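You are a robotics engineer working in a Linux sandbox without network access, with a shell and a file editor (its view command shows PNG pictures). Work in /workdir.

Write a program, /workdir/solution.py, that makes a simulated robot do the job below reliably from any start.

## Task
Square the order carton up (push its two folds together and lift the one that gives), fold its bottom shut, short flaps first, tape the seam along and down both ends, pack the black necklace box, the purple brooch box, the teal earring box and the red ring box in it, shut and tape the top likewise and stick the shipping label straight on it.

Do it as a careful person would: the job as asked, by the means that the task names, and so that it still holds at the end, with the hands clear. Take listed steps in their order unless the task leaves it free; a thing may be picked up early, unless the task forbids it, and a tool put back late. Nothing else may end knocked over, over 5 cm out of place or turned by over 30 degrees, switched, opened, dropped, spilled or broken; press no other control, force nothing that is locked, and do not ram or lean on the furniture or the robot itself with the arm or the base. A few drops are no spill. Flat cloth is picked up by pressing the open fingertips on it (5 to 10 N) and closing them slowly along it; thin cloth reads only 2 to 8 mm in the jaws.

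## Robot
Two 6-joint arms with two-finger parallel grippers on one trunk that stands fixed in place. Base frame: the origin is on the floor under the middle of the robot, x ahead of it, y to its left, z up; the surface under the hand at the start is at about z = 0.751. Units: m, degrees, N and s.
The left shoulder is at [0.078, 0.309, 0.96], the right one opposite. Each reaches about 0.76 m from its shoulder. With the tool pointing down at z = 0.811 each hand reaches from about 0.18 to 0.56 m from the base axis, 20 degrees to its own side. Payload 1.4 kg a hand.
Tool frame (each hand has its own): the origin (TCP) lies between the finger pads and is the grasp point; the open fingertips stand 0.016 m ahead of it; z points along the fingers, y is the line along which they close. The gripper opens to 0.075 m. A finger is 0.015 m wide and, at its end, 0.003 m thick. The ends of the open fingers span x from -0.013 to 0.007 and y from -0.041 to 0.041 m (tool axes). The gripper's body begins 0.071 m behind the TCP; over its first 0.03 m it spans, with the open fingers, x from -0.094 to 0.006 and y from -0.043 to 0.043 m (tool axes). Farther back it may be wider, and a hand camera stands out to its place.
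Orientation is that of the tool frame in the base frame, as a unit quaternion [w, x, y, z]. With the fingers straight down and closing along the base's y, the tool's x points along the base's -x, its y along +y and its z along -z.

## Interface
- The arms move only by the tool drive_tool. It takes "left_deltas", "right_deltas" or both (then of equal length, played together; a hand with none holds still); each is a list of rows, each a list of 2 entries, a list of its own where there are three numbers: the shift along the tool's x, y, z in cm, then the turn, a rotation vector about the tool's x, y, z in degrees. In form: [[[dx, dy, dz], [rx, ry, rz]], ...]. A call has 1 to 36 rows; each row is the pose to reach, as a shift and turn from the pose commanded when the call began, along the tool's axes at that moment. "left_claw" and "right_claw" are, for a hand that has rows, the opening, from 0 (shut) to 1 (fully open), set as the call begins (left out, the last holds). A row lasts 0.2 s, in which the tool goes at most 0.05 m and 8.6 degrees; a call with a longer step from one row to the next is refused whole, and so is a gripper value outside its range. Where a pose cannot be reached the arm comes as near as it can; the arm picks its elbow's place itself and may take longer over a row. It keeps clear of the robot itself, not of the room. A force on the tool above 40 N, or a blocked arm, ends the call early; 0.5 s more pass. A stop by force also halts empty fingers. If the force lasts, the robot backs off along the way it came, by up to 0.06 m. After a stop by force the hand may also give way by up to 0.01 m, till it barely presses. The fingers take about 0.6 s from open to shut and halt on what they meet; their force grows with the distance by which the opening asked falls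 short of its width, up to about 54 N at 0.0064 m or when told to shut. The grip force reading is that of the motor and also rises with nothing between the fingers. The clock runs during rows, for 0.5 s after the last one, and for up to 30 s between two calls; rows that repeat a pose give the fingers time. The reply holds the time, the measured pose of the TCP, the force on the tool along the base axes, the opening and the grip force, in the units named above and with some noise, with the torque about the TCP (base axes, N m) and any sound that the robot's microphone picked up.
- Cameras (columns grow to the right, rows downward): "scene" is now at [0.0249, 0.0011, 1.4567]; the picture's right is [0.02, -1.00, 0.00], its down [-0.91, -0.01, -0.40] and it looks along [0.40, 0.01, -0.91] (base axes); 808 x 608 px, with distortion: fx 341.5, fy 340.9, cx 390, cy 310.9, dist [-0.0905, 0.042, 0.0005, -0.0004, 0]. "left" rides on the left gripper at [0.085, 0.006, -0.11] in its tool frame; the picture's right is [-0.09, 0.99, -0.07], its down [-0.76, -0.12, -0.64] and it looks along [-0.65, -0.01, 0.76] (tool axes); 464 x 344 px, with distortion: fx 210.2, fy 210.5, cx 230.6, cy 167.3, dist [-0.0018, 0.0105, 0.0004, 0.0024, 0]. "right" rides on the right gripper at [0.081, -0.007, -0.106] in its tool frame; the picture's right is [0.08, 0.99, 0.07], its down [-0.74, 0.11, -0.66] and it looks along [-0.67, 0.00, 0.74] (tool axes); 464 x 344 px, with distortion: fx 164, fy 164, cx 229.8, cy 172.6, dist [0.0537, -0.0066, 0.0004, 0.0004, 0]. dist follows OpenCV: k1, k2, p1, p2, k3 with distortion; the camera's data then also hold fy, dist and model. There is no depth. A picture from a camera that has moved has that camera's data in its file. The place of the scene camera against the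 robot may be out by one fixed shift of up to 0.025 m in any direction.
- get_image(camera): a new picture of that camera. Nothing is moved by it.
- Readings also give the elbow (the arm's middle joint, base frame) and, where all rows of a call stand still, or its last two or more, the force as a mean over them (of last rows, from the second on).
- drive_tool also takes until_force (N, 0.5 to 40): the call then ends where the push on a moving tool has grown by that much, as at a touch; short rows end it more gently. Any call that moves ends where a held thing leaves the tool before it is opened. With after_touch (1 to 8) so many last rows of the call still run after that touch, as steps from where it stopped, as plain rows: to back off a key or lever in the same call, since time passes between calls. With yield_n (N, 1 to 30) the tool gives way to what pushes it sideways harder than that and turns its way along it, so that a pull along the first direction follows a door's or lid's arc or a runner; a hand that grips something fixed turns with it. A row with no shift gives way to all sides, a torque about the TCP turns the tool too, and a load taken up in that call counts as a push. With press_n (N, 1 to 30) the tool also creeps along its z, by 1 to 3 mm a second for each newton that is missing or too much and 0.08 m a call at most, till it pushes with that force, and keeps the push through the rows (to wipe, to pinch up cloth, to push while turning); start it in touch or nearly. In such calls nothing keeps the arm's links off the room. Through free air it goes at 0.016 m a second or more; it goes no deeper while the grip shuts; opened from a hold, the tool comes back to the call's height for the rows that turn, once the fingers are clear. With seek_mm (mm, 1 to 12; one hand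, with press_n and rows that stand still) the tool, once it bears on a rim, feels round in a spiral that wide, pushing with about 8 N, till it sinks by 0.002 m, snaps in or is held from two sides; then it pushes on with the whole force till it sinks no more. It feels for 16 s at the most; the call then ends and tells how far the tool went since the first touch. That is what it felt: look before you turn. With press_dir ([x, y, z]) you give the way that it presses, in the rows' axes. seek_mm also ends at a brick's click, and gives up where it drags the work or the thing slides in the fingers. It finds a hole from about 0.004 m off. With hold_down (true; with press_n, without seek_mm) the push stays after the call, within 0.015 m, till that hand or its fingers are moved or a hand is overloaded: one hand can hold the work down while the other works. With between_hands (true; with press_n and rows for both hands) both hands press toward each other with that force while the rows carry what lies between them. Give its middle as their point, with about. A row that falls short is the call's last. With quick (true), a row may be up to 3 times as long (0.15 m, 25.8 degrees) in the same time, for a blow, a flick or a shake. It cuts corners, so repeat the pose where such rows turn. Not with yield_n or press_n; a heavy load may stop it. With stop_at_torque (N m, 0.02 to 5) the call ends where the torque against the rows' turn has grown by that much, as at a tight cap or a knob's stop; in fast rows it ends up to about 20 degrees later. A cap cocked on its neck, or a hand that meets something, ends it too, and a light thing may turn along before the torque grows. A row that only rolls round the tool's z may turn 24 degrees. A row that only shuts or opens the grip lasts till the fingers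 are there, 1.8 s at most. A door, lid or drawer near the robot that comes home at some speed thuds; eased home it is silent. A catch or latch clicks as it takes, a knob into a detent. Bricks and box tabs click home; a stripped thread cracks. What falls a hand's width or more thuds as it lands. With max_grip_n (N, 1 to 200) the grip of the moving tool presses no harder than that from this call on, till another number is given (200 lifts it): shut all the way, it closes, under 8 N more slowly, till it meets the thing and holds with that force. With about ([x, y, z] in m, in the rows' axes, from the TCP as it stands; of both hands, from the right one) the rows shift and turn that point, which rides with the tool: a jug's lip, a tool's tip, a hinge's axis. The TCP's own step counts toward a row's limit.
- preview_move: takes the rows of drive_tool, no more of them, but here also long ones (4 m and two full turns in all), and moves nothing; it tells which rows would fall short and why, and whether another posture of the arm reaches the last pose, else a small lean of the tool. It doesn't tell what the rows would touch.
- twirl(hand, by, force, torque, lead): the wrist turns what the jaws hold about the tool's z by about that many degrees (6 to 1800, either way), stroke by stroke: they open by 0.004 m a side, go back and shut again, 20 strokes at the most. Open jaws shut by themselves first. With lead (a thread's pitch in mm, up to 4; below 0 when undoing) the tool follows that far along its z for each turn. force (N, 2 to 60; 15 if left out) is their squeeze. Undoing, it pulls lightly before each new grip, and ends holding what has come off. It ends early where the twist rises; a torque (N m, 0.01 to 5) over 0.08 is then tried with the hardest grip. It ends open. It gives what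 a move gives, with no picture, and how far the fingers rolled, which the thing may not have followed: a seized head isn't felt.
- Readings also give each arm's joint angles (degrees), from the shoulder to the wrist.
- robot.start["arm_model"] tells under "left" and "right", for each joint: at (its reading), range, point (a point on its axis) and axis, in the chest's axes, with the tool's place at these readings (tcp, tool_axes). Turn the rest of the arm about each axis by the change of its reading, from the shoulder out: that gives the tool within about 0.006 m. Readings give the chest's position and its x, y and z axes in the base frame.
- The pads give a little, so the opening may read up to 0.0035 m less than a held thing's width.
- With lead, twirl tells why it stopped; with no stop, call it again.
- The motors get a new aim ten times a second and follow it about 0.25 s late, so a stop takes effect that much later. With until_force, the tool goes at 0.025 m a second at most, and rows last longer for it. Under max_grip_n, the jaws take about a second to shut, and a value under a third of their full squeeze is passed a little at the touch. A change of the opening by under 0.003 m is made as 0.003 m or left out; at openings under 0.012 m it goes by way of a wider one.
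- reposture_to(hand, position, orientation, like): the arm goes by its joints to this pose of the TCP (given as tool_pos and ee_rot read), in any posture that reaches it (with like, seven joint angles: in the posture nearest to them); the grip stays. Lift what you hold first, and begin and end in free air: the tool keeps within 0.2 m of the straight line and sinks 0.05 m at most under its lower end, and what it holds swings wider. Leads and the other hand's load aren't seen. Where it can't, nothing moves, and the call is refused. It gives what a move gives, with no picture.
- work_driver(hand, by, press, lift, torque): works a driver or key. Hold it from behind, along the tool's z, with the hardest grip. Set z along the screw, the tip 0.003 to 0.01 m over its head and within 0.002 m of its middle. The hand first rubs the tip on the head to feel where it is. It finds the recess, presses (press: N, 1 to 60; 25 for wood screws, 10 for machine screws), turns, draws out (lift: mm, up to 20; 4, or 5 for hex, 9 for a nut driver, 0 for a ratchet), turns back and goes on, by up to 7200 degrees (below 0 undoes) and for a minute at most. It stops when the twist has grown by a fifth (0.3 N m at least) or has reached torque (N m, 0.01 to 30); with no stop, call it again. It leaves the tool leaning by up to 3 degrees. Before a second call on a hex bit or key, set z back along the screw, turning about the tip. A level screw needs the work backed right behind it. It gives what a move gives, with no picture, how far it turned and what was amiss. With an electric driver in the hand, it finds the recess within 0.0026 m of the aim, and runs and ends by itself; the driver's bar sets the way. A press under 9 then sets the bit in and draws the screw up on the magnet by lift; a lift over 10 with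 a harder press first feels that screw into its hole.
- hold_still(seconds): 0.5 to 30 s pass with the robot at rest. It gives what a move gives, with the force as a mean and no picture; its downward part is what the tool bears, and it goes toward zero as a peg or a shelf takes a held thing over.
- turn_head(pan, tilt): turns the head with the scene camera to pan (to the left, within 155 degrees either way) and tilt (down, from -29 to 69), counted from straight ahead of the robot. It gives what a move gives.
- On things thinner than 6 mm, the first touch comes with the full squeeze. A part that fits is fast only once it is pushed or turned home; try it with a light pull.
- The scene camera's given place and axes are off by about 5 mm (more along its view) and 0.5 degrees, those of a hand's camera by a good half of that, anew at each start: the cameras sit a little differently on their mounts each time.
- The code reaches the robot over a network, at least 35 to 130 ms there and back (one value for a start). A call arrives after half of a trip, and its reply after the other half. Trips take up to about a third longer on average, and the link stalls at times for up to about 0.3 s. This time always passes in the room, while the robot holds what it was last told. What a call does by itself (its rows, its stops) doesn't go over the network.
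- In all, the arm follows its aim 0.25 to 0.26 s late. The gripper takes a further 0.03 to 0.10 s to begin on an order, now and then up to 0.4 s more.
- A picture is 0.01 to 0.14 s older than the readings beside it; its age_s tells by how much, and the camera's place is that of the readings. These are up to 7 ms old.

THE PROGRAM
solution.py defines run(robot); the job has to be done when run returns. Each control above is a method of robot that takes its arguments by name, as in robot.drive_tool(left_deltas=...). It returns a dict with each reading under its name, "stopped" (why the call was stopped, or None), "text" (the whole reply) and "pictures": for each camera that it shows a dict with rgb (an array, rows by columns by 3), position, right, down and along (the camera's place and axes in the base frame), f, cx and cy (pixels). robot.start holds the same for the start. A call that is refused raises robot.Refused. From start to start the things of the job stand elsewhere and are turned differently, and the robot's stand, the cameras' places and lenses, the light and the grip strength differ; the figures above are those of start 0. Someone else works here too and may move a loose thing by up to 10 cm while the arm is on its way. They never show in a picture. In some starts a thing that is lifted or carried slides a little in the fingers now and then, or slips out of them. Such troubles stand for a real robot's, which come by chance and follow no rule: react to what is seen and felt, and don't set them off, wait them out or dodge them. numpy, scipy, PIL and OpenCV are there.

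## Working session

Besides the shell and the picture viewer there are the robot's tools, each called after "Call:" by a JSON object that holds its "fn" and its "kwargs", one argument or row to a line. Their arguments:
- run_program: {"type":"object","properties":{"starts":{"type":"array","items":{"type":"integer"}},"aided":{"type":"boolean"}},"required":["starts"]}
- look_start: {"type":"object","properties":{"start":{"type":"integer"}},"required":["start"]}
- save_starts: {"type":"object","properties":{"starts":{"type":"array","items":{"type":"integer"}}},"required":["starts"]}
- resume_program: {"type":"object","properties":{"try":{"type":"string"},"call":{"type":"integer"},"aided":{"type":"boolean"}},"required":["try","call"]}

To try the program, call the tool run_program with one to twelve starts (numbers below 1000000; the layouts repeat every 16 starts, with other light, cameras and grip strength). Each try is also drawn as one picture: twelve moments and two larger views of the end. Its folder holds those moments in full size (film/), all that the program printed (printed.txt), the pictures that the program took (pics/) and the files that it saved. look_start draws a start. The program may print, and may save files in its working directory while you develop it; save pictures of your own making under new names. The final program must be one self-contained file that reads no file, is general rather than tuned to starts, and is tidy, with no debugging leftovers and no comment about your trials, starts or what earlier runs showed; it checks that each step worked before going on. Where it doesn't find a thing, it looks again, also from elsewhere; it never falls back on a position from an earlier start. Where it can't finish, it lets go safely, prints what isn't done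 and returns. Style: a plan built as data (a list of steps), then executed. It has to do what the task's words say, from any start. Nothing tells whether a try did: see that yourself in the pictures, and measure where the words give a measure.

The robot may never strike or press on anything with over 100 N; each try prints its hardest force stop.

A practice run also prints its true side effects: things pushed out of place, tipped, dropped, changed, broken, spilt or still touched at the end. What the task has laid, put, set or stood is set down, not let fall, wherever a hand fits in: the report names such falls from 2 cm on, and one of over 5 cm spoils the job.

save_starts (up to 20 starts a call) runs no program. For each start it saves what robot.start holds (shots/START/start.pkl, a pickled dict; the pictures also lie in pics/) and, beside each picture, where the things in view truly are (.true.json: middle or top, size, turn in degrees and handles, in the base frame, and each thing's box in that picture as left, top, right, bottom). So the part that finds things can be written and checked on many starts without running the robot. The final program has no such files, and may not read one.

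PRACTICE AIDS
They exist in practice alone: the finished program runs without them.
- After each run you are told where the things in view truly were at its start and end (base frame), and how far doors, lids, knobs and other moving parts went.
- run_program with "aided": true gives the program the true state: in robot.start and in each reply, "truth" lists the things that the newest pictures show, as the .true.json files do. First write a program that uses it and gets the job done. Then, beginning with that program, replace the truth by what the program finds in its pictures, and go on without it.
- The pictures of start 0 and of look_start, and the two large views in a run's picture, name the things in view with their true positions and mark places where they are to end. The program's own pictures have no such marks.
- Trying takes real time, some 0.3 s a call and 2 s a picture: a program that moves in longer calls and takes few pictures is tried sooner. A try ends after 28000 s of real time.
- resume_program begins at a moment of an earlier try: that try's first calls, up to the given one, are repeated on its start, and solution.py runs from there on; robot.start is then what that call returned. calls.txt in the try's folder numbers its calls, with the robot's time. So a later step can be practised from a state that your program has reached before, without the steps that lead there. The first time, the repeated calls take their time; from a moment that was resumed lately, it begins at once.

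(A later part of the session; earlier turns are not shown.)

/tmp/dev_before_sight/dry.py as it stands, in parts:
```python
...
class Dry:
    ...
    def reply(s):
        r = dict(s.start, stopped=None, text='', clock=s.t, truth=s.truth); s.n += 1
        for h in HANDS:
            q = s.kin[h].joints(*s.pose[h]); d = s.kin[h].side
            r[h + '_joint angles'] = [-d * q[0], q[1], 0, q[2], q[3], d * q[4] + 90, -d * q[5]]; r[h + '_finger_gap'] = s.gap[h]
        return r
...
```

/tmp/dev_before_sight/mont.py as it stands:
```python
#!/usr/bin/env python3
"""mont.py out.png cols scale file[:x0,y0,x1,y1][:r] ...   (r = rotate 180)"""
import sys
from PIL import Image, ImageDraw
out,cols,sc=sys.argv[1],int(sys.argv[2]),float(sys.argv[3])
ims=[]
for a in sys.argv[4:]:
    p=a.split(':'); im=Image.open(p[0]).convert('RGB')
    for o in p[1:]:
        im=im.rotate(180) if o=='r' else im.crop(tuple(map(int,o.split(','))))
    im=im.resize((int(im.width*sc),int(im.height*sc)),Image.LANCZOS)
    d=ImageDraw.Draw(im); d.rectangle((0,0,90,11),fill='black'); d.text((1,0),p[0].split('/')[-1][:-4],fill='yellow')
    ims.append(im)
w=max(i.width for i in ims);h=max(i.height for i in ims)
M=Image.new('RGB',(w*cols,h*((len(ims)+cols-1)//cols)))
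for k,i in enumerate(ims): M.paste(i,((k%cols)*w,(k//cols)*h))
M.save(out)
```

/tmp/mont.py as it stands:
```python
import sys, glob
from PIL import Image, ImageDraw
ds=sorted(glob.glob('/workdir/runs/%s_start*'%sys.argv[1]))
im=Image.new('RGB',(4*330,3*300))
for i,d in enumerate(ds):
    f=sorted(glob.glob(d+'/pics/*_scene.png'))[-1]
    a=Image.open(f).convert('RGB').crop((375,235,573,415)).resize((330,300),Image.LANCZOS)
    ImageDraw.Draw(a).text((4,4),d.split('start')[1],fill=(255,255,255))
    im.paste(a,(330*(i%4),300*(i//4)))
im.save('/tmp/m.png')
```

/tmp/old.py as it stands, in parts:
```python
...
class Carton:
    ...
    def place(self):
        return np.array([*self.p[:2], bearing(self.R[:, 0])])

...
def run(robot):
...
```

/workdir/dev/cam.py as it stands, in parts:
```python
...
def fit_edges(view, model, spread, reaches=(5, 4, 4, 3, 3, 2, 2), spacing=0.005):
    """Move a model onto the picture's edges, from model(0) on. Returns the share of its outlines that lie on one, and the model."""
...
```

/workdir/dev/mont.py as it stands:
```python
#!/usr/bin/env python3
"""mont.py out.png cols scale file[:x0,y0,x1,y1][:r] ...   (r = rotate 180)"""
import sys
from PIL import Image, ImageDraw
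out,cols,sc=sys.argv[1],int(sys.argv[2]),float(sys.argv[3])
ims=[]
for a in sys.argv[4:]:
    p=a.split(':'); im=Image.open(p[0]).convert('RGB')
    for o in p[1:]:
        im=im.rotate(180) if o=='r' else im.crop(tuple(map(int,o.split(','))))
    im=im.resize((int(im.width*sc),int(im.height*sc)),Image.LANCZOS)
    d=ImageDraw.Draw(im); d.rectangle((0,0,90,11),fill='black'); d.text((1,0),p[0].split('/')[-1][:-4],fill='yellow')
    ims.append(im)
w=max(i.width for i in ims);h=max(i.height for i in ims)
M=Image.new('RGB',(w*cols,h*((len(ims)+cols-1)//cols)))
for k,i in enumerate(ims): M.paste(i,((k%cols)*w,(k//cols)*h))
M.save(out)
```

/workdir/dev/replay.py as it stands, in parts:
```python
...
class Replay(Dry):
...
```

View /workdir/v/a5095.png

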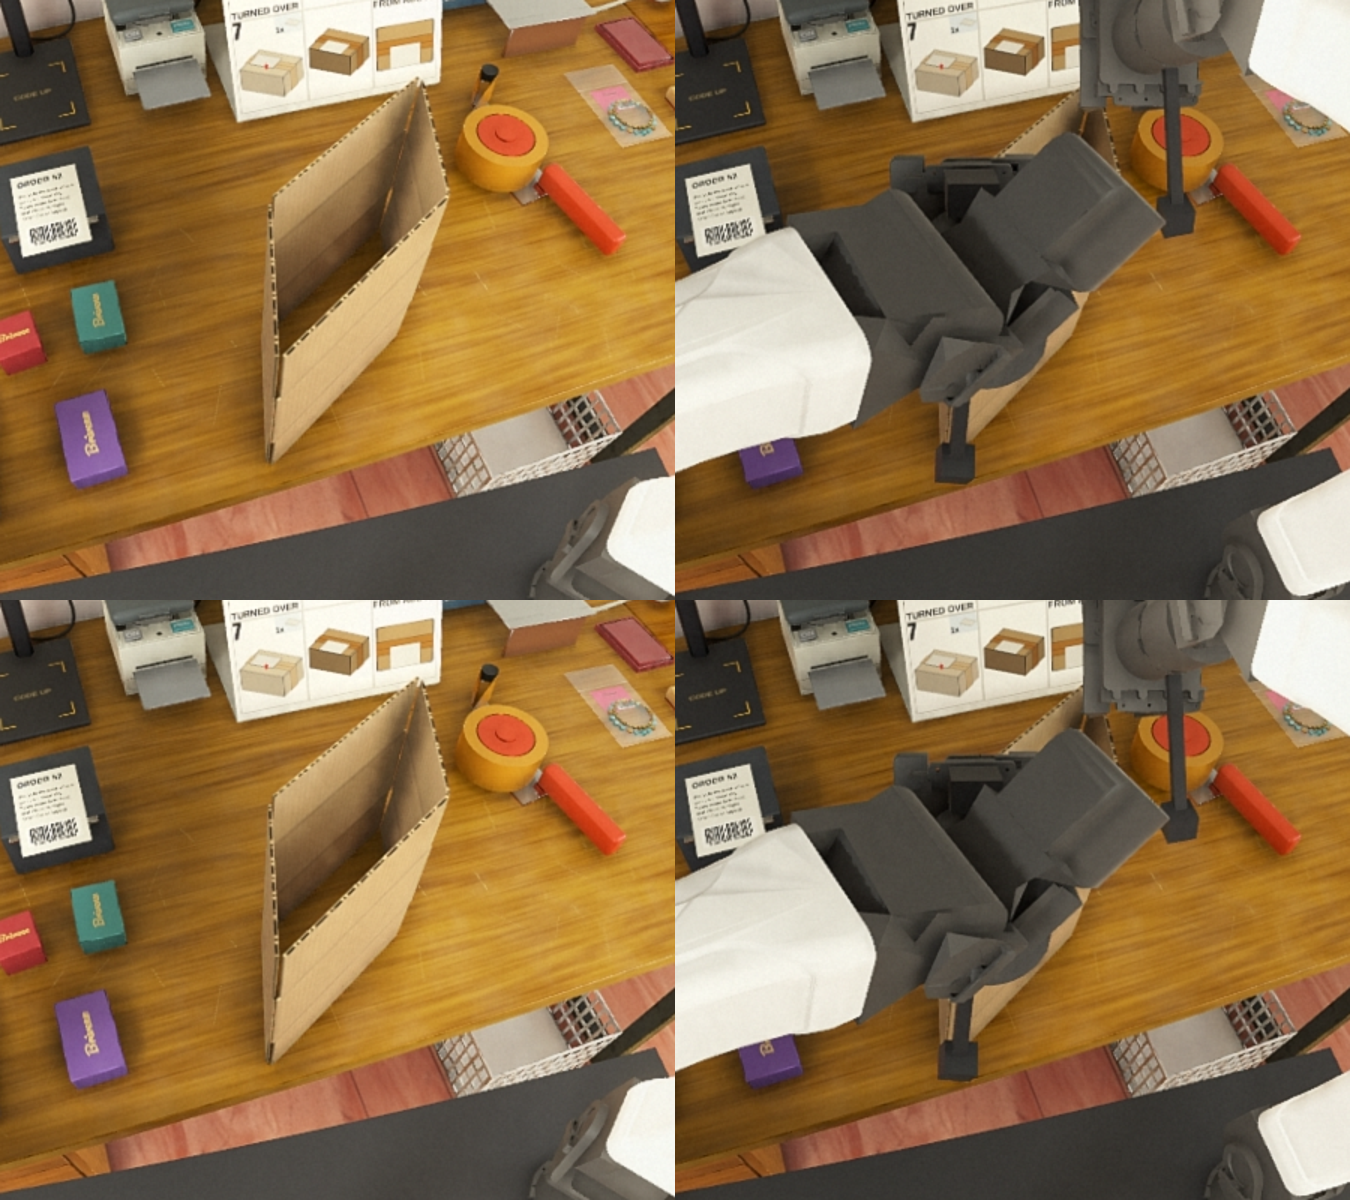

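```bash
cd /workdir && cat dev/cam.py; cp dev/final_130.txt /tmp/old.py; cp dev/replay.py /tmp/t6.py; cat > /tmp/t8.py <<'E'
import sys; sys.path.insert(0,'/tmp')
from t6 import *
import t6; M=t6.M
class R2(Replay):
    def get_image(s,camera):
        s.last=s.files[0].split('/')[-1]; return Replay.get_image(s,camera)
    def reposture_to(s,**k): return s.reply()
robot=R2(sys.argv[1]); END=sys.argv[2]
fc=M.find_carton
def spy(view,guess,col):
    s,c=fc(view,guess,col)
    print(robot.last,'guess',guess.p.round(3),round(guess.place[2]),round(guess.skew),guess.flaps[0].round(),'->',round(s,2),c.place.round(3),round(c.skew,1),c.flaps[0].round(),flush=True)
    if robot.last>END: raise SystemExit
    return s,c
M.find_carton=spy
cu=M.check_unmoved
def cu2(job):
    try: cu(job)
    finally:
        here, c = M.fit_edges(job.view, job.carton.shifted, [0.002, 0.002, 1, 1] + [0.5] * 4, (2, 2)); print('   here',round(here,2))
M.check_unmoved=cu2
ck=M.check
def soft(ok,why):
    if not ok:
        print('  check failed:',why)
        if 'moved' in why: ck(ok,why)
M.check=soft
M.run(robot)
E
timeout 500 python3 /tmp/t8.py runs/132_start5095 125
```

```text
# ---------------------------------------------------------------- pictures

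MIX = np.float32([[0.3, 0.5, 0.2], [1, -1, 0], [0.5, 0.5, -1]])
FAINT = 0.1


class View:
    """One picture with its lens and its place."""

    def __init__(self, pic):
        self.rgb = np.ascontiguousarray(pic["rgb"], np.uint8)
        self.p = np.array(pic["position"], float)
        u, _, vt = np.linalg.svd(np.column_stack([pic["right"], pic["down"], pic["along"]]))
        self.R = u @ vt
        self.given = self.p, self.R
        self.f = np.array([pic["f"], pic.get("fy", pic["f"])], float)
        self.c = np.array([pic["cx"], pic["cy"]], float)
        self.dist = np.array(pic.get("dist", np.zeros(5)), float)
        self.cover(np.zeros((0, 4)))

    @cached_property
    def smooth(self):
        return cv2.GaussianBlur(self.rgb.astype(np.float32), (0, 0), 0.6) + 12

    @cached_property
    def planes(self):
        """The picture as lightness and two colour differences, which shadows change little."""
        return np.log(self.smooth) @ MIX.T

    def project(self, points):
        """Pixels of points; those behind or far beside the camera land far outside the picture."""
        local = (np.asarray(points, float) - self.p) @ self.R
        depth = np.maximum(local[..., 2], 1e-3)
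        x, y = local[..., 0] / depth, local[..., 1] / depth
        k1, k2, p1, p2, k3 = self.dist
        r2 = np.minimum(x * x + y * y, 3.5)
        s = 1 + r2 * (k1 + r2 * (k2 + r2 * k3))
        a, b = np.clip(x, -2, 2), np.clip(y, -2, 2)
        return np.stack([x * s + 2 * p1 * a * b + p2 * (r2 + 2 * a * a),
                         y * s + p1 * (r2 + 2 * b * b) + 2 * p2 * a * b], -1) * self.f + self.c

    def rays(self, pixels):
        pixels = np.asarray(pixels, float)
        K = np.array([[self.f[0], 0, self.c[0]], [0, self.f[1], self.c[1]], [0, 0, 1]])
        n = cv2.undistortPointsIter(pixels.reshape(-1, 1, 2), K, self.dist, None, None, (cv2.TERM_CRITERIA_COUNT, 25, 0))
        return (np.c_[n.reshape(-1, 2), np.ones(len(n))] @ self.R.T).reshape(pixels.shape[:-1] + (3,))

    def on_level(self, pixels, z):
        d = self.rays(pixels)
        return self.p + d * ((z - self.p[2]) / d[..., 2:])

    def cover(self, balls):
        """Leave out the picture's rim and what some balls hide."""
        self.free = np.zeros(self.rgb.shape[:2], np.uint8)
        self.free[3:-3, 3:-3] = 1
        depth = (balls[:, :3] - self.p) @ self.R[:, 2]
        for ball, distance in zip(balls[depth > 0.05], depth[depth > 0.05]):
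            radius = (1.25 * ball[3] + 0.007) * self.f[0] / distance
            cv2.circle(self.free, self.project(ball[:3]).astype(int).tolist(), round(radius), 0, -1)

    def cells(self, pixels):
        """The rows and columns of some pixels."""
        return tuple(np.moveaxis(np.clip(pixels[..., ::-1] + 0.5, 0, np.subtract(self.free.shape, 1)).astype(int), -1, 0))

    def shows(self, pixels):
        return self.free[self.cells(pixels)] > 0


def sample(image, pixels):
    """Image values between the pixels."""
    grid = np.asarray(pixels, np.float32)
    flat = grid.reshape(-1, grid.shape[-2], 2)
    return cv2.remap(image, flat, None, cv2.INTER_LINEAR, borderMode=cv2.BORDER_REPLICATE).reshape(grid.shape[:-1] + image.shape[2:])


def scan(view, centre, reach, yaws, score, extent, cell=0.002, barred=None):
    """Where a flat pattern fits at the height of a centre and within reach of it: a score, place and axes for each yaw, the best first.

    score(patch) rates all places at once; patch(x0, x1, y0, y1) is the mean colour of a rectangle in the pattern's axes.
    barred(places) tells where it cannot be.
    """
    n, m = round(reach / cell), round(extent / cell) + 1
    steps = np.arange(-n - m, n + m) + 0.5
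    grid = cell * np.stack(np.meshgrid(steps, steps, 0, indexing="ij"), -1)[:, :, 0]
    spots = grid[m:m + 2 * n + 1, m:m + 2 * n + 1].reshape(-1, 3) - cell / 2 * LEVEL
    beyond, found = np.linalg.norm(spots, axis=1) > reach, []
    for yaw in yaws:
        R = turn(Z, yaw)
        sums = np.moveaxis(cv2.integral(sample(view.planes, view.project(centre + grid @ R.T))), 2, 0).copy()

        def patch(*bounds):
            ends = np.sort(np.reshape(bounds, (2, 2))).ravel()
            a, b, c, d = (slice(k, k + 2 * n + 1) for k in np.round(ends / cell).astype(int) + m)
            return (sums[:, b, d] - sums[:, a, d] - sums[:, b, c] + sums[:, a, c]) / ((b.start - a.start) * (d.start - c.start))

        places = centre + spots @ R.T
        scores = np.where(beyond | barred(places) if barred else beyond, -np.inf, score(patch).ravel())
        found.append((scores.max(), places[scores.argmax()], R))
    return sorted(found, key=lambda f: -f[0])


def rims(patch, size, a, b):
    """The colours of four strips along a rectangle's sides, from a to b outside them."""
    x, y = np.array(size[:2]) / 2
    return np.array([patch(s * (x + a), s * (x + b), -y, y) for s in (1, -1)] + [patch(-x, x, s * (y + a), s * (y + b)) for s in (1, -1)])


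def on_blocks(blocks, owner, local):
    """Points given in the blocks' own measures, -1 to 1."""
    return blocks[owner, :3] + np.einsum("nij,nj->ni", blocks[owner, 3:12].reshape(-1, 3, 3), local * blocks[owner, 12:])


def hidden(eye, points, blocks):
    """Which points lie behind or inside some blocks."""
    axes, half = blocks[:, 3:12].reshape(-1, 3, 3), np.maximum(blocks[:, 12:, None] - 1e-5, 0)
    start = np.einsum("ni,nij->nj", eye - blocks[:, :3], axes)[..., None]
    slowness = 1 / (axes.transpose(0, 2, 1) @ (points - eye).T + 1e-12)
    middle, span = -start * slowness, half * np.abs(slowness)
    return ((middle - span).max(1) < np.minimum((middle + span).min(1), 1)).any(0)


def edge_marks(blocks, spacing):
    """Marks along the blocks' edges: to which block each belongs, where on it it lies, and the way its edge runs."""
    rows = []
    for k, axis, a, b in product(range(len(blocks)), range(3), (-1, 1), (-1, 1)):
        n = round(2 * blocks[k, 12 + axis] / spacing - 0.3)
        local = np.roll(np.c_[(np.arange(n) * 2 + 1) / max(n, 1) - 1, np.tile([a, b], (n, 1))], axis, 1)
        rows.append(np.c_[np.full(n, k), local, np.tile(np.eye(3)[axis], (n, 1))])
    rows = np.vstack(rows)
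    return rows[:, 0].astype(int), rows[:, 1:4], rows[:, 4:]


def edge_profile(view, blocks, marks, reach):
    """The marks that show, their pixels, the ways across their edges, and how sharply the picture changes along these."""
    points = on_blocks(blocks, *marks[:2])
    shown = view.shows(view.project(points)) & ~hidden(view.p, points, blocks)
    owner, local, run = (m[shown | (not shown.any())] for m in marks)
    pixels, ahead = (view.project(on_blocks(blocks, owner, local + s * run)) for s in (0, 0.01))
    along = (ahead - pixels) / (np.linalg.norm(ahead - pixels, axis=1, keepdims=True) + 1e-12)
    normal = along[:, ::-1] * [1, -1]
    strip = pixels[:, None] + np.arange(-reach - 1, reach + 1.1, 0.5)[:, None] * normal[:, None]
    values = sum(sample(view.smooth, strip + s * along[:, None]) for s in (-1.2, 0, 1.2)) @ MIX.T
    change = np.linalg.norm((values[:, 4:] - values[:, :-4]) * [1, 1.5, 1.5], axis=2) / values[..., :1].mean(1)
    return (owner, local), pixels, normal, change * shown.any()


def support(change):
    return change ** 2 / (change ** 2 + FAINT ** 2)


def agreement(view, blocks, marks):
    """For each spot of the picture on which marks show, how well they lie on an edge."""
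    _, pixels, _, strength = edge_profile(view, blocks, marks, 1)
    spots, spot = np.unique(pixels // 5 @ [1, 1000], return_inverse=True)
    best = np.zeros(len(spots))
    np.maximum.at(best, spot, support(strength.max(1)))
    return best


def covered(view, likely, blocks):
    """The sum of a half-size map over the patch that some thin plates make in the picture."""
    corners = on_blocks(blocks, np.arange(len(blocks)).repeat(4), np.tile([(-1, -1, 0), (1, -1, 0), (1, 1, 0), (-1, 1, 0)], (len(blocks), 1)))
    mask = np.zeros(likely.shape, np.uint8)
    for plate in view.project(corners).reshape(-1, 4, 2):
        cv2.fillConvexPoly(mask, np.int32(8 * np.clip(plate, -999, 1999)), 1, shift=4)
    return likely[mask & view.free[::2, ::2] > 0].sum()


def fit_edges(view, model, spread, reaches=(5, 4, 4, 3, 3, 2, 2), spacing=0.005):
    """Move a model onto the picture's edges, from model(0) on. Returns the share of its outlines that lie on one, and the model."""
    spread, x, share = np.array(spread), np.zeros(len(spread)), 0.0
    marks = edge_marks(model(x).blocks(), spacing)
    for reach in reaches:
        shown, pixels, normal, strength = edge_profile(view, model(x * spread).blocks(), marks, reach)
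        rows, inner, offsets = np.arange(len(pixels)), strength[:, 1:-1], np.arange(0.5 - reach, reach, 0.5)
        peaks = np.where((inner >= strength[:, :-2]) & (inner >= strength[:, 2:]), inner, 0)
        k = (peaks * np.exp(-0.5 * (offsets / reach) ** 2)).argmax(1)
        low, top, high = strength[rows, k], strength[rows, k + 1], strength[rows, k + 2]
        miss = offsets[k] + np.clip(0.25 * (high - low) / (2 * top - low - high + 1e-9), -0.25, 0.25)
        weight, step = support(peaks[rows, k]), np.zeros(len(x))
        moved = [view.project(on_blocks(model((x + e) * spread).blocks(), *shown)) - pixels for e in 0.01 * np.eye(len(x))]
        slope = 100 * np.sum(moved * normal, 2).T
        for scale in (reach, 0.7 * reach):
            w = weight / (1 + ((miss - slope @ step) / scale) ** 2) ** 2 / 2
            step = np.linalg.solve((slope.T * w) @ slope + np.eye(len(x)), (slope.T * w) @ miss - x)
        x += step
        share = np.sum(weight / (1 + ((miss - slope @ step) / 1.5) ** 2)) / max(len(miss), 12)
    return share, model(x * spread)
057_scene.png guess [ 0.439 -0.307  0.756] -105 2 [-0.  0. -0. -0.] -> 0.56 [   0.439   -0.306 -105.485] 2.7 [-1.  0. -0. -1.]
   here 0.56
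075_scene.png guess [ 0.442 -0.297  0.79 ] -105 30 [-0.  0. -0. -0.] -> 0.57 [   0.446   -0.291 -105.644] 34.2 [-1. -1. -1. -1.]
078_scene.png guess [ 0.446 -0.291  0.794] -106 34 [-1. -1. -1. -1.] -> 0.55 [   0.446   -0.291 -105.572] 34.0 [-1. -1. -1. -1.]
   here 0.56
  check failed: a flap is not between the fingers
088_scene.png guess [ 0.388 -0.189  0.87 ] -56 34 [0. 0. 0. 0.] -> 0.53 [  0.387  -0.203 -55.576] 45.4 [ 2. -0. -0.  0.]
092_scene.png guess [ 0.387 -0.203  0.87 ] -56 45 [ 2. -0. -0.  0.] -> 0.34 [  0.46   -0.185 -43.391] 56.0 [ 2. -0. -0.  0.]
  check failed: the carton has been moved
   here 0.0
103_scene.png guess [ 0.387 -0.203  0.87 ] -56 45 [ 2. -0. -0.  0.] -> 0.52 [  0.387  -0.203 -55.511] 45.4 [ 2. -0. -0.  0.]
103_scene.png guess [ 0.387 -0.203  0.87 ] -56 45 [ 2. -0. -0.  0.] -> 0.52 [  0.387  -0.203 -55.511] 45.4 [ 2. -0. -0.  0.]
108_scene.png guess [ 0.387 -0.203  0.87 ] -56 45 [ 2. -0. -0.  0.] -> 0.32 [  0.46   -0.185 -44.146] 58.4 [ 2. -0. -0.  0.]
  check failed: the carton has been moved
   here 0.0
119_scene.png guess [ 0.387 -0.203  0.87 ] -56 45 [ 2. -0. -0.  0.] -> 0.52 [  0.387  -0.203 -55.547] 45.4 [ 2. -1. -0.  0.]
119_scene.png guess [ 0.387 -0.203  0.87 ] -56 45 [ 2. -0. -0.  0.] -> 0.52 [  0.387  -0.203 -55.547] 45.4 [ 2. -1. -0.  0.]
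124_scene.png guess [ 0.387 -0.203  0.87 ] -56 45 [ 2. -1. -0.  0.] -> 0.31 [  0.46   -0.181 -44.65 ] 55.3 [ 2. -1. -0.  0.]
  check failed: the carton has been moved
   here 0.0
135_scene.png guess [ 0.387 -0.203  0.87 ] -56 45 [ 2. -1. -0.  0.] -> 0.52 [  0.387  -0.203 -55.513] 45.4 [ 2. -1. -0.  0.]
```

```bash
cd /workdir; d=runs/132_start5010/pics; python3 dev/mont.py v/a5010.png 4 1.0 $(for n in 128 132 149 153 170 175 188 191 198 201 217 222; do echo $d/${n}_scene.png:290,110,680,470; done); cut -c1-60 runs/132_start5010/calls.txt | sed -n '120,215p' | awk '{printf "%s:%s:%s ", $1,$2,substr($4,1,3)}'; timeout 500 python3 /tmp/t8.py runs/132_start5010 222
```

```text
120:200.9:dri 121:202.1:dri 122:203.3:dri 123:204.2:dri 124:205.6:dri 125:207.4:dri 126:211.6:dri 127:211.7:get 128:214.1:get 129:222.6:dri 130:224.0:dri 131:224.1:get 132:225.9:dri 133:226.7:dri 134:227.4:dri 135:228.2:dri 136:229.4:dri 137:230.4:dri 138:231.5:hol 139:232.7:dri 140:233.6:dri 141:234.8:dri 142:236.0:dri 143:237.0:dri 144:238.1:dri 145:240.1:dri 146:244.5:dri 147:244.5:get 148:246.8:get 149:247.3:get 150:256.3:dri 151:257.7:dri 152:257.8:get 153:259.6:dri 154:260.4:dri 155:261.1:dri 156:262.0:dri 157:263.0:dri 158:264.0:dri 159:267.1:dri 160:267.9:dri 161:270.5:dri 162:274.2:dri 163:275.6:dri 164:275.7:get 165:278.3:get 166:287.2:dri 167:287.3:get 168:289.2:dri 169:290.4:dri 170:293.0:dri 171:294.4:dri 172:295.6:dri 173:300.7:dri 174:300.8:get 175:307.9:dri 176:309.7:dri 177:309.8:get 178:311.4:dri 179:312.6:dri 180:313.6:dri 181:314.7:dri 182:317.1:dri 183:318.1:hol 184:319.3:dri 185:320.3:dri 186:321.5:dri 187:322.9:dri 188:323.9:dri 189:325.0:dri 190:326.9:dri 191:330.7:dri 192:330.8:get 193:333.8:get 194:334.2:get 195:337.2:get 196:342.3:dri 197:342.4:get 198:344.5:dri 199:345.5:dri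 200:348.1:dri 201:349.5:dri 202:350.5:dri 203:352.6:dri 204:352.7:get 205:360.4:dri 206:362.2:dri 207:362.3:get 208:364.4:dri 209:365.4:dri 210:366.4:dri 211:367.6:dri 212:369.8:dri 213:370.9:hol 214:372.1:dri 215:373.0:dri   check failed: the purple brooch box is not between the fingers
  check failed: the purple brooch box is not between the fingers
  check failed: the teal earring box is not between the fingers
  check failed: the teal earring box is not between the fingers
083_scene.png guess [ 0.469 -0.28   0.76 ] -14 2 [ 0.  0. -0. -0.] -> 0.59 [  0.469  -0.28  -13.911] 1.5 [ 1.  0. -0. -1.]
   here 0.59
088_scene.png guess [ 0.425 -0.256  0.76 ] -42 2 [ 0.  0. -0. -0.] -> 0.58 [  0.458  -0.25  -52.168] 1.5 [ 0.  0. -0.  0.]
091_scene.png guess [ 0.458 -0.25   0.759] -52 2 [ 0.  0. -0.  0.] -> 0.55 [  0.458  -0.25  -52.181] 1.8 [ 1.  0. -0.  0.]
   here 0.55
096_scene.png guess [ 0.419 -0.272  0.759] -71 2 [ 0.  0. -0.  0.] -> 0.63 [  0.424  -0.263 -73.968] 1.6 [ 0.  0. -0. -0.]
100_scene.png guess [ 0.424 -0.263  0.759] -74 2 [ 0.  0. -0. -0.] -> 0.58 [  0.424  -0.264 -73.873] 1.5 [-0.  0.  0. -1.]
   here 0.58
116_scene.png guess [ 0.421 -0.254  0.794] -74 30 [ 0.  0. -0. -0.] -> 0.55 [  0.427  -0.244 -74.643] 30.0 [-0. -0. -0. -1.]
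119_scene.png guess [ 0.427 -0.244  0.794] -75 30 [-0. -0. -0. -1.] -> 0.51 [  0.428  -0.244 -74.759] 29.4 [-0. -0. -0. -1.]
   here 0.51
  check failed: a flap is not between the fingers
128_scene.png guess [ 0.401 -0.154  0.874] -51 30 [0. 0. 0. 0.] -> 0.61 [  0.409  -0.168 -50.725] 37.7 [-0. -0. -3.  0.]
132_scene.png guess [ 0.409 -0.168  0.874] -51 38 [-0. -0. -3.  0.] -> 0.73 [  0.409  -0.17  -50.416] 37.3 [-0. -0. -3.  0.]
   here 0.77
  check failed: a flap is not between the fingers
149_scene.png guess [ 0.391 -0.151  0.874] -99 90 [0. 0. 0. 0.] -> 0.55 [  0.434  -0.255 -94.81 ] 93.5 [-1.  1. -2. -0.]
150_scene.png guess [ 0.434 -0.255  0.874] -95 94 [-1.  1. -2. -0.] -> 0.57 [  0.435  -0.255 -94.676] 93.7 [-1.  1. -4.  0.]
   here 0.57
153_scene.png guess [ 0.434 -0.255  0.874] -95 94 [-1.  1. -2. -0.] -> 0.54 [  0.434  -0.256 -94.963] 93.3 [-1.  1. -4.  0.]
153_scene.png guess [ 0.434 -0.255  0.874] -95 94 [-1.  1. -2. -0.] -> 0.54 [  0.434  -0.256 -94.963] 93.3 [-1.  1. -4.  0.]
171_scene.png guess [ 0.434 -0.256  0.874] -95 93 [-1.  1. -4.  0.] -> 0.46 [  0.436  -0.289 -91.71 ] 90.3 [-1.  1. -5.  1.]
171_scene.png guess [ 0.434 -0.256  0.874] -95 93 [-1.  1. -4.  0.] -> 0.46 [  0.436  -0.289 -91.71 ] 90.3 [-1.  1. -5.  1.]
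172_scene.png guess [ 0.436 -0.289  0.874] -92 90 [-1.  1. -5.  1.] -> 0.49 [  0.436  -0.289 -91.751] 90.6 [-0.  1. -6.  1.]
   here 0.49
175_scene.png guess [ 0.436 -0.289  0.874] -92 90 [ 0. 95.  0. 95.] -> 0.54 [  0.437  -0.29  -91.938] 90.5 [-1. 30. -2. 27.]
175_scene.png guess [ 0.436 -0.289  0.874] -92 90 [-1.  1. -5.  1.] -> 0.48 [  0.436  -0.289 -91.694] 90.4 [-1.  1. -6.  2.]
  check failed: a short flap has not stayed down
188_scene.png guess [ 0.437 -0.29   0.874] -92 91 [-1. 30. -2. 27.] -> 0.54 [  0.435  -0.291 -87.484] 92.0 [-1. 87. -4. 39.]
188_scene.png guess [ 0.437 -0.29   0.874] -92 91 [-1. 30. -2. 27.] -> 0.54 [  0.435  -0.291 -87.484] 92.0 [-1. 87. -4. 39.]
189_scene.png guess [ 0.435 -0.291  0.874] -87 92 [-1. 87. -4. 39.] -> 0.51 [  0.433  -0.289 -87.327] 92.3 [-1. 87. -4. 39.]
   here 0.51
  check failed: a flap is not between the fingers
191_scene.png guess [ 0.42  -0.195  0.874] -47 92 [-1. 87. -4. 39.] -> 0.23 [  0.397  -0.306 -56.742] 92.5 [-1. 93. -4. 42.]
191_scene.png guess [ 0.435 -0.291  0.874] -87 92 [-1. 87. -4. 39.] -> 0.22 [  0.395  -0.303 -56.794] 92.3 [-1. 90. -4. 45.]
191_scene.png guess [ 0.42  -0.195  0.874] -107 92 [-1. 87. -4. 39.] -> 0.22 [  0.401  -0.297 -62.339] 90.2 [-1. 87. -4. 51.]
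191_scene.png guess [ 0.42  -0.195  0.874] -77 92 [-1. 87. -4. 39.] -> 0.21 [  0.393  -0.302 -56.52 ] 91.8 [-1. 90. -4. 39.]
191_scene.png guess [ 0.42  -0.195  0.874] -47 92 [-1. 87. -4. 39.] -> 0.23 [  0.397  -0.306 -56.742] 92.5 [-1. 93. -4. 42.]
191_scene.png guess [ 0.42  -0.195  0.874] -17 92 [-1. 87. -4. 39.] -> 0.31 [  0.422  -0.299 -23.391] 92.8 [-1. 87. -4. 21.]
191_scene.png guess [ 0.42  -0.195  0.874] 13 92 [-1. 87. -4. 39.] -> 0.22 [ 0.41  -0.274 21.183] 94.4 [-1. 87. -4. 39.]
191_scene.png guess [ 0.435 -0.291  0.874] -147 92 [-1. 87. -4. 39.] -> 0.27 [   0.397   -0.273 -145.027] 93.3 [-1. 87. -4. 39.]
191_scene.png guess [ 0.435 -0.291  0.874] -117 92 [-1. 87. -4. 39.] -> 0.41 [  0.434  -0.29  -87.455] 91.9 [-1. 87. -4. 45.]
191_scene.png guess [ 0.435 -0.291  0.874] -87 92 [-1. 87. -4. 39.] -> 0.22 [  0.395  -0.303 -56.794] 92.3 [-1. 90. -4. 45.]
191_scene.png guess [ 0.435 -0.291  0.874] -57 92 [-1. 87. -4. 39.] -> 0.24 [  0.389  -0.306 -53.106] 93.5 [-1. 93. -4. 42.]
191_scene.png guess [ 0.435 -0.291  0.874] -27 92 [-1. 87. -4. 39.] -> 0.28 [  0.418  -0.308 -28.624] 94.1 [-0. 90. -4. 39.]
198_scene.png guess [ 0.42  -0.195  0.874] -47 92 [-1. 87. -4. 39.] -> 0.58 [  0.415  -0.199 -47.042] 87.3 [-1. 84. -5. 39.]
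198_scene.png guess [ 0.435 -0.291  0.874] -87 92 [-1. 87. -4. 39.] -> 0.2 [  0.411  -0.189 -84.136] 91.9 [-1. 87. -5. 45.]
201_scene.png guess [ 0.415 -0.199  0.874] -47 87 [-1. 84. -5. 39.] -> 0.59 [  0.415  -0.199 -46.985] 87.2 [-0. 84. -6. 39.]
   here 0.6
  check failed: a long flap has jammed
  check failed: a long flap has jammed
217_scene.png guess [ 0.415 -0.199  0.874] -47 87 [90. 90. 90. 90.] -> 0.49 [  0.387  -0.269 -15.047] 87.8 [93. 90. 93. 90.]
217_scene.png guess [ 0.415 -0.199  0.874] -47 87 [-1. 84. -5. 39.] -> 0.48 [  0.387  -0.269 -14.923] 88.3 [ 0. 84. -5. 42.]Traceback (most recent call last):
  File "/tmp/t8.py", line 28, in <module>
    M.run(robot)
    ~~~~~^^^^^^^
  File "/tmp/old.py", line 2728, in run
    if not attempt(job, step):
           ~~~~~~~^^^^^^^^^^^
  File "/tmp/old.py", line 2717, in attempt
    action(job)
    ~~~~~~^^^^^
  File "/tmp/old.py", line 2174, in take_gun
    if np.linalg.norm(see_gun(job, "right").at(GUN_GRASP[0]) + 0.07 * Z - arm.aim[0]) < 0.006:
                      ~~~~~~~^^^^^^^^^^^^^^
  File "/tmp/old.py", line 1504, in see_gun
    return note_gun(job, see(job, "tape gun", find, 0.75, near, camera))
                         ~~~^^^^^^^^^^^^^^^^^^^^^^^^^^^^^^^^^^^^^^^^^^^
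  File "/tmp/old.py", line 1433, in see
    for view in views():
                ~~~~~^^
  File "/tmp/old.py", line 1424, in views
    yield job.look(camera)
          ~~~~~~~~^^^^^^^^
  File "/tmp/old.py", line 1164, in look
    self.view = self.rig.look(camera)
                ~~~~~~~~~~~~~^^^^^^^^
  File "/tmp/old.py", line 388, in look
    reply = self.robot.get_image(camera=camera)
  File "/tmp/t8.py", line 6, in get_image
    s.last=s.files[0].split('/')[-1]; return Replay.get_image(s,camera)
                                             ~~~~~~~~~~~~~~~~^^^^^^^^^^
  File "/tmp/t6.py", line 13, in get_image
    f=s.files.pop(0); assert camera in f,(f,camera); return dict(s.reply(),pictures={camera:pic(f)})
                             ^^^^^^^^^^^
AssertionError: ('runs/132_start5010/pics/218_scene.png', 'right')
```

View /workdir/v/a5010.png

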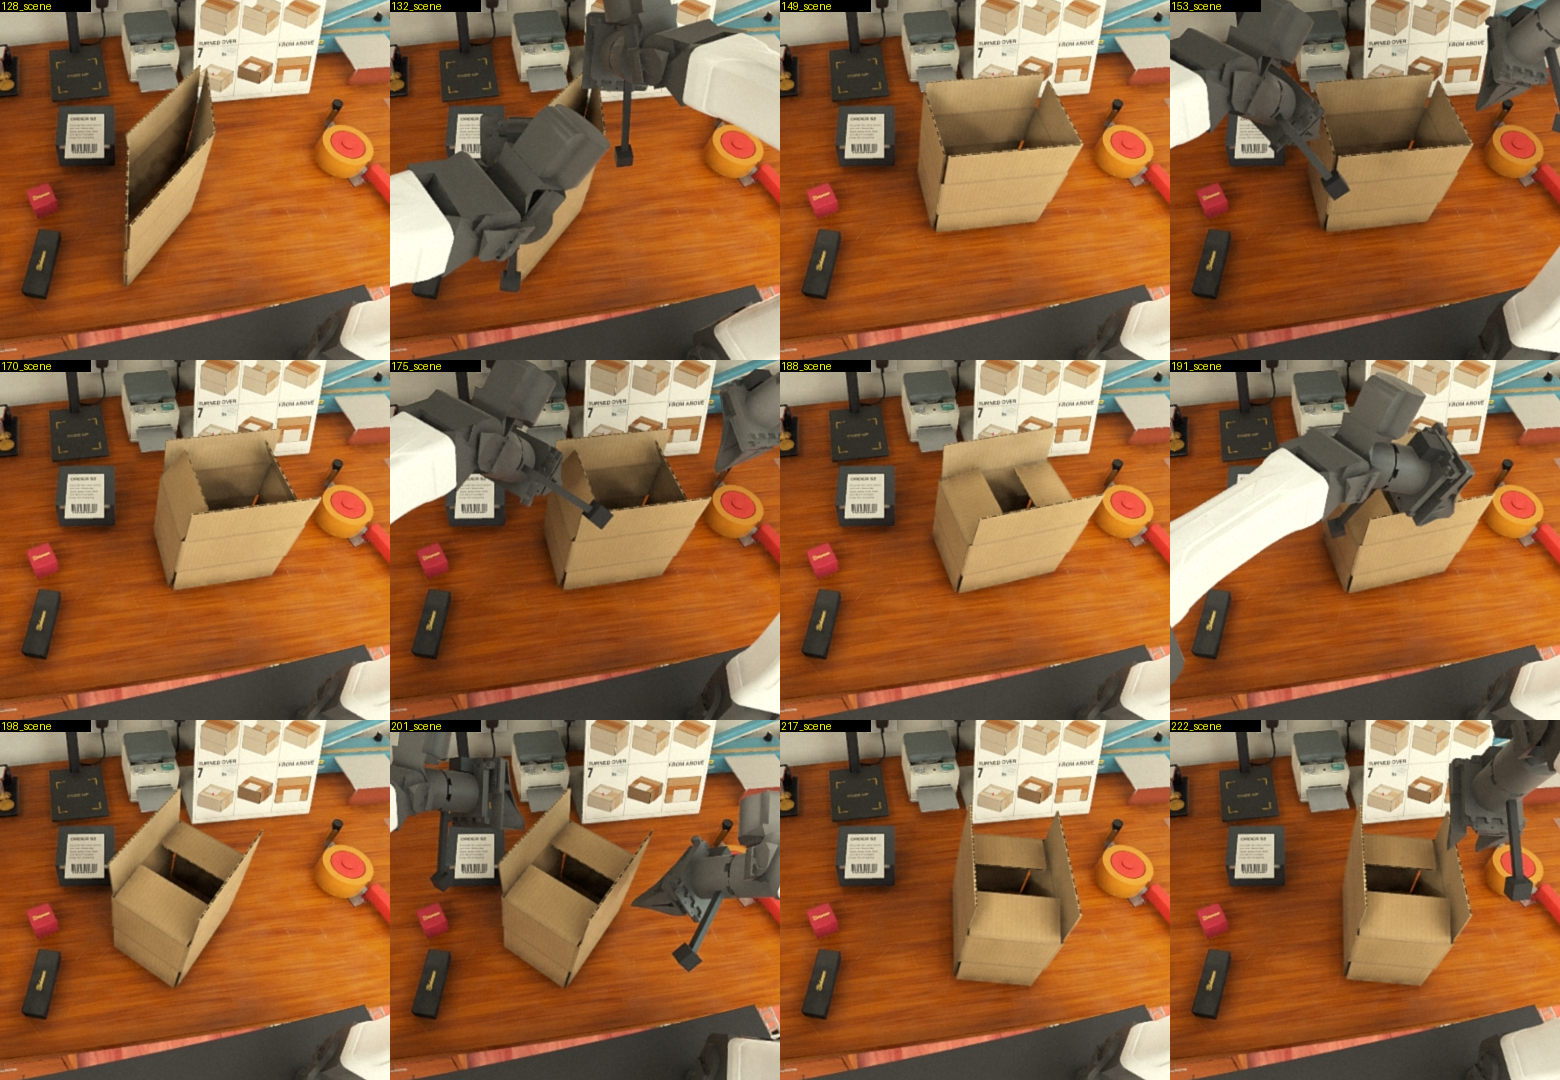

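```bash
cd /workdir; cut -c1-60 runs/132_start5010/calls.txt | sed -n '104,122p' | awk '{printf "%s:%s:%s ", $1,$2,substr($4,1,3)}'; echo; for s in runs/132_* runs/128_* runs/124_* runs/120_*; do echo $s $(wc -l < $s/calls.txt) hold: $(grep hold_still $s/calls.txt | awk '{printf "%s ",$1}') rep: $(grep reposture $s/calls.txt | awk '{printf "%s ",$1}'); done; sed -n '95,267p' dev/rig.py; cat mk.sh
```

```text
104:168.4:dri 105:169.8:dri 106:170.8:dri 107:171.8:dri 108:175.9:dri 109:175.9:get 110:186.6:dri 111:189.5:dri 112:189.6:get 113:191.5:dri 114:192.7:dri 115:196.1:dri 116:196.9:rep 117:197.7:rep 118:198.8:hol 119:199.9:dri 120:200.9:dri 121:202.1:dri 122:203.3:dri 
runs/132_start5008 514 hold: 3 7 11 15 19 23 27 31 35 rep:
runs/132_start5010 341 hold: 3 7 11 15 19 23 27 31 35 118 138 183 213 243 273 303 333 rep: 116 117
runs/132_start5026 556 hold: 3 7 11 15 19 23 27 31 35 493 rep: 490 491
runs/132_start5041 587 hold: 3 7 11 15 19 23 27 31 35 265 478 533 551 rep: 475 476
runs/132_start5060 496 hold: 3 7 11 15 19 23 27 31 35 rep:
runs/132_start5077 534 hold: 3 7 11 15 19 23 27 31 35 53 rep:
runs/132_start5095 171 hold: 3 7 11 15 19 23 27 31 35 79 93 107 121 135 149 163 rep:
runs/132_start5113 543 hold: 3 7 11 15 19 23 27 31 35 276 309 rep: 273 274 307 308
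runs/132_start5130 511 hold: 3 7 11 15 19 23 27 31 35 rep:
runs/132_start5147 505 hold: 3 7 11 15 19 23 27 31 35 rep: 85 86
runs/132_start5164 499 hold: 3 7 11 15 19 23 27 31 35 235 rep:
runs/132_start5183 578 hold: 3 7 11 15 19 23 27 31 35 247 449 rep: 245 246 445 446
runs/128_start4001 481 hold: 3 7 11 15 19 23 27 31 35 rep:
runs/128_start4017 491 hold: 3 7 11 15 19 23 27 31 35 rep: 97 98
runs/128_start4034 204 hold: 3 7 11 15 19 23 27 31 35 118 141 160 171 182 193 204 rep: 116 117
runs/128_start4051 486 hold: 3 7 11 15 19 23 27 31 35 rep:
runs/128_start4068 524 hold: 3 7 11 15 19 23 27 31 35 316 rep:
runs/128_start4085 538 hold: 3 7 11 15 19 23 27 31 35 255 rep: 253 254
runs/128_start4102 507 hold: 3 7 11 15 19 23 27 31 35 266 rep:
runs/128_start4119 553 hold: 3 7 11 15 19 23 27 31 35 79 93 107 121 135 rep:
runs/128_start4136 497 hold: 3 7 11 15 19 23 27 31 35 rep:
runs/128_start4155 532 hold: 3 7 11 15 19 23 27 31 35 rep:
runs/128_start4173 496 hold: 3 7 11 15 19 23 27 31 35 rep:
runs/128_start4190 497 hold: 3 7 11 15 19 23 27 31 35 324 rep:
runs/124_start3297 494 hold: 3 7 11 15 19 23 27 31 35 60 rep: 58 59
runs/124_start3315 492 hold: 3 7 11 15 19 23 27 31 35 rep:
runs/124_start3335 494 hold: 3 7 11 15 19 23 27 31 35 rep:
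runs/124_start3352 508 hold: 3 7 11 15 19 23 27 31 35 rep:
runs/124_start3373 495 hold: 3 7 11 15 19 23 27 31 35 rep:
runs/120_start2014 496 hold: 3 7 11 15 19 23 27 31 35 rep:
runs/120_start2030 498 hold: 3 7 11 15 19 23 27 31 35 rep:
runs/120_start2043 523 hold: 3 7 11 15 19 23 27 31 35 345 rep:
runs/120_start2054 479 hold: 3 7 11 15 19 23 27 31 35 rep:
runs/120_start2069 518 hold: 3 7 11 15 19 23 27 31 35 rep:
runs/120_start2080 510 hold: 3 7 11 15 19 23 27 31 35 rep:
runs/120_start2098 549 hold: 3 7 11 15 19 23 27 31 35 rep:
runs/120_start2116 532 hold: 3 7 11 15 19 23 27 31 35 261 rep:
runs/120_start2137 502 hold: 3 7 11 15 19 23 27 31 35 rep:
runs/120_start2154 501 hold: 3 7 11 15 19 23 27 31 35 rep:
runs/120_start2172 491 hold: 3 7 11 15 19 23 27 31 35 rep:
runs/120_start2191 482 hold: 3 7 11 15 19 23 27 31 35 rep:
        q = self.kin.joints(pose[0] - self.shift, pose[1])
        if q[2] < self.kin.BEND:
            raise Trouble(f"the {self.hand} arm is too short for a move")
        return q - self.zero - self.SAG * self.kin.weight(q)

    def margin(self, pose):
        return self.kin.margin(pose[0] - self.shift, pose[1], self.zero)

    def lag(self, q):
        return self.stick * (self.STICK + self.STICK_PER_NM * np.abs(self.kin.weight(q) - self.strain(q, self.push)))

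    def ahead(self, q, push):
        """The joint angles to command so that the soft joints come to q while the tool pushes."""
        return q + (self.GIVE + self.SAG) * self.strain(q, push)

    def commands(self, path, pushes=None):
        """Poses to command so that the readings follow a path of joint angles while the tool pushes."""
        poses = []
        for q, push in zip(path, pushes or [self.push] * len(path)):
            self.push = push / max(1, np.abs(self.strain(q, push)[3:]).max() / self.WRIST_TORQUE)
            self.way = np.clip(self.way + (q - self.want) / 0.08, -1, 1)
            self.want = q
            lead = self.ahead(q, self.push) + self.way * (self.lag(q) + self.PLAY)
            check(np.maximum(self.kin.LOW - q, q - self.kin.HIGH).max() < 4, f"a joint of the {self.hand} arm would pass its end")
            poses.append(self.kin.pose(np.clip(lead, self.kin.LOW + 0.3, self.kin.HIGH - 0.3)))
        return poses


class Rig:
    """Moves of both arms, given as true poses in the base frame."""

    def __init__(self, robot):
        self.robot = robot
        self.arm = {h: Arm(h, robot.start) for h in HANDS}
        self.mount = {c: np.zeros(6) for c in ("scene",) + HANDS}
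        self.reply = robot.start
        self.seat = {h: self.camera_seat(h, robot.start) for h in HANDS if h in robot.start.get("pictures", ())}

    @staticmethod
    def camera_seat(hand, start):
        """The tool's pose in the axes of its camera."""
        view, axes = View(start["pictures"][hand]), Rot.from_quat(np.roll(start[hand + "_ee_rot"], -1)).as_matrix()
        return (start[hand + "_tool_pos"] - view.p) @ view.R, view.R.T @ axes

    def take(self, reply):
        self.reply = reply
        for arm in self.arm.values():
            arm.read(reply)
        return reply

    def send(self, poses, claws, **options):
        """One call of drive_tool. Returns why it was stopped, or None."""
        for h, path in poses.items():
            p0, R0 = self.arm[h].sent
            options[h + "_deltas"] = [[(100 * R0.T @ (p - p0)).tolist(), rotvec(R0.T @ R).tolist()] for p, R in path]
            if h in claws:
                options[h + "_claw"] = self.arm[h].claw = float(np.clip(claws[h], 0, 1))
            if any(d > 0.049 or a > 8.5 for d, a in map(apart, [(p0, R0)] + path, path)):
                options["quick"] = True
        reply = self.take(self.robot.drive_tool(**options))
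        for h, path in poses.items():
            self.arm[h].sent = path[-1]
        after_call(self, options, reply)
        stopped = reply["stopped"] or ("out of reach" in reply["text"] and "out of reach") or None
        if stopped:
            for h in HANDS:
                self.regain(h)
        return stopped

    def regain(self, hand):
        """After a stop the commanded pose is unknown: command the present one afresh."""
        arm = self.arm[hand]
        arm.want, arm.way, arm.push = arm.q, np.zeros(6), np.zeros(3)
        arm.sent = arm.kin.pose(arm.q)
        with suppress(self.robot.Refused):
            self.take(self.robot.reposture_to(hand=hand, position=arm.sent[0].tolist(), orientation=to_quat(arm.sent[1]),
                                              like=list(self.reply[hand + "_joint angles"])))
            after_call(self, {hand + "_deltas": 0}, self.reply)

    def play(self, paths, claws=None, push=None, **options):
        """Follow lists of joint angles, one per row."""
        n = max(len(path) for path in paths.values())
        before = {h: (self.arm[h].want, self.arm[h].way, self.arm[h].push) for h in paths}
        try:
            poses = {h: self.arm[h].commands(list(path) + [path[-1]] * (n - len(path)), (push or {}).get(h)) for h, path in paths.items()}
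        except Trouble:
            for h, state in before.items():
                self.arm[h].want, self.arm[h].way, self.arm[h].push = state
            raise
        for i in range(0, n, 36):
            stopped = self.send({h: path[i:i + 36] for h, path in poses.items()}, {} if i else claws or {}, **options)
            if stopped:
                return stopped
        return None

    def line(self, goals, step=0.025, claws=None, rest=0, spin=7.5, push=None, **options):
        """Straight moves through lists of poses; the hands pass their k-th poses together.

        push gives the force that a hand exerts at each pose, or at the last one.
        """
        goals = {h: g if isinstance(g, list) else [g] for h, g in goals.items()}
        legs = max(len(g) for g in goals.values())
        goals = {h: [self.arm[h].aim] + g + g[-1:] * (legs - len(g)) for h, g in goals.items()}
        rows = [max(1, *(math.ceil(max(d / step, a / spin) - 0.05) for d, a in (apart(*g[k:k + 2]) for g in goals.values())))
                for k in range(legs)]
        marks = [(k, (i + 1) / n) for k, n in enumerate(rows) for i in range(n)] + [(legs - 1, 1.0)] * rest
        paths = {h: [self.arm[h].joints(blend(g[k], g[k + 1], s)) for k, s in marks] for h, g in goals.items()}
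        pushes = {}
        for h, force in (push or {}).items():
            if isinstance(force, list):
                force = [self.arm[h].push] + force
                pushes[h] = [force[k] + s * (force[k + 1] - force[k]) for k, s in marks]
            else:
                pushes[h] = list(np.linspace(self.arm[h].push, force, len(marks) + 1)[1:])
        return self.play(paths, claws, pushes, **options)

    def swing(self, goals, claws=None, step=0.05, spin=16):
        """Moves through free air that are straight in the joints; goals are poses or joint angles."""
        goals = {h: g if isinstance(g, list) else [g] for h, g in goals.items()}
        paths = {h: [self.arm[h].want] for h in goals}
        for k in range(max(len(g) for g in goals.values())):
            to = {h: g[min(k, len(g) - 1)] for h, g in goals.items()}
            to = {h: self.arm[h].joints(g) if isinstance(g, tuple) else g for h, g in to.items()}
            n = 1
            for h in goals:
                poses = [self.arm[h].kin.pose(q) for q in np.linspace(paths[h][-1], to[h], 7)]
                n = max(n, *(math.ceil(6 * max(d / step, a / spin)) for d, a in map(apart, poses, poses[1:])))
            for h in goals:
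                paths[h] += list(np.linspace(paths[h][-1], to[h], n + 1)[1:])
        return self.play({h: path[1:] for h, path in paths.items()}, claws)

    def settle(self, *hands, within=0.0012, tries=2):
        """In free air, take out what sticking joints have left of the last move."""
        for _ in range(tries):
            poses = {}
            for h in hands:
                arm = self.arm[h]
                miss = arm.want + arm.PLAY * arm.way - arm.q
                if np.linalg.norm(arm.kin.pose(arm.q + miss)[0] - arm.kin.pose(arm.q)[0]) > within:
                    lag, lead = arm.lag(arm.q), arm.kin.joints(*arm.sent) - arm.q
                    moving = np.abs(miss) > 0.08
                    way = np.sign(miss)
                    lead = np.where(moving, miss + np.where(lead * way > 0.6 * lag, lead, 0.85 * way * lag), lead)
                    poses[h] = [arm.kin.pose(np.clip(arm.q + np.clip(lead, -2.5, 2.5), arm.kin.LOW + 0.3, arm.kin.HIGH - 0.3))]
            if not poses or self.send(poses, {}):
                return

    def grip(self, claws, rows=1, **options):
        return self.send({h: [self.arm[h].sent] * rows for h in claws}, claws, **options)

    def look(self, camera):
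        """A picture, with the camera's place put right."""
        reply = self.robot.get_image(camera=camera)
        view = View(reply["pictures"][camera])
        view.camera = camera
        if camera in HANDS:
            arm, (p, R) = self.arm[camera], self.seat[camera]
            arm.q = arm.kin.joints(view.p + view.R @ p, view.R @ R)
            view.reading = arm.q, arm.bent, arm.way
        self.correct(view)
        after_look(self, view, reply)
        return view

    def correct(self, view):
        p, R = view.given
        slip = self.mount[view.camera]
        p, R = p + R @ slip[:3], R @ from_rotvec(slip[3:])
        if view.camera in HANDS:
            arm, (q, bent, way) = self.arm[view.camera], view.reading
            (p0, R0), (p1, R1) = arm.kin.pose(q), arm.true_pose(bent, way)
            p, R = p1 + R1 @ R0.T @ (p - p0), R1 @ R0.T @ R
            view.tool = p1, R1
        view.p, view.R = p, R
#!/bin/sh
# ./mk.sh [python line appended] ; env T=tail lines, D=dry start|no, X=extra dev file
cd /workdir/dev; cat $(cat parts.txt) job.py sight_things.py sight_gun.py sight_carton.py see.py erect.py flaps.py tape.py pack.py label.py main.py truesight.py drive.py $X > ../solution.py; cd ..; echo "$1" >> solution.py
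cd /tmp; [ "$D" = no ] || python3 /workdir/dev/dry.py $D 2>&1 | grep -v "(check\|roller s" | tail -${T:-8} | cut -c1-200
```

```bash
cd /workdir && cat > dev/why.txt <<'E'
def run(robot):
    s = robot.start
    print("STOPPED:", s.get("stopped"))
    print(" | ".join(l for l in s["text"].split("\n") if not any(w in l for w in ("chest", "elbow", "head pan", "ee_rot", "torque")))[:1200])
E
cp dev/why.txt solution.py
```

```text
(no output)
```

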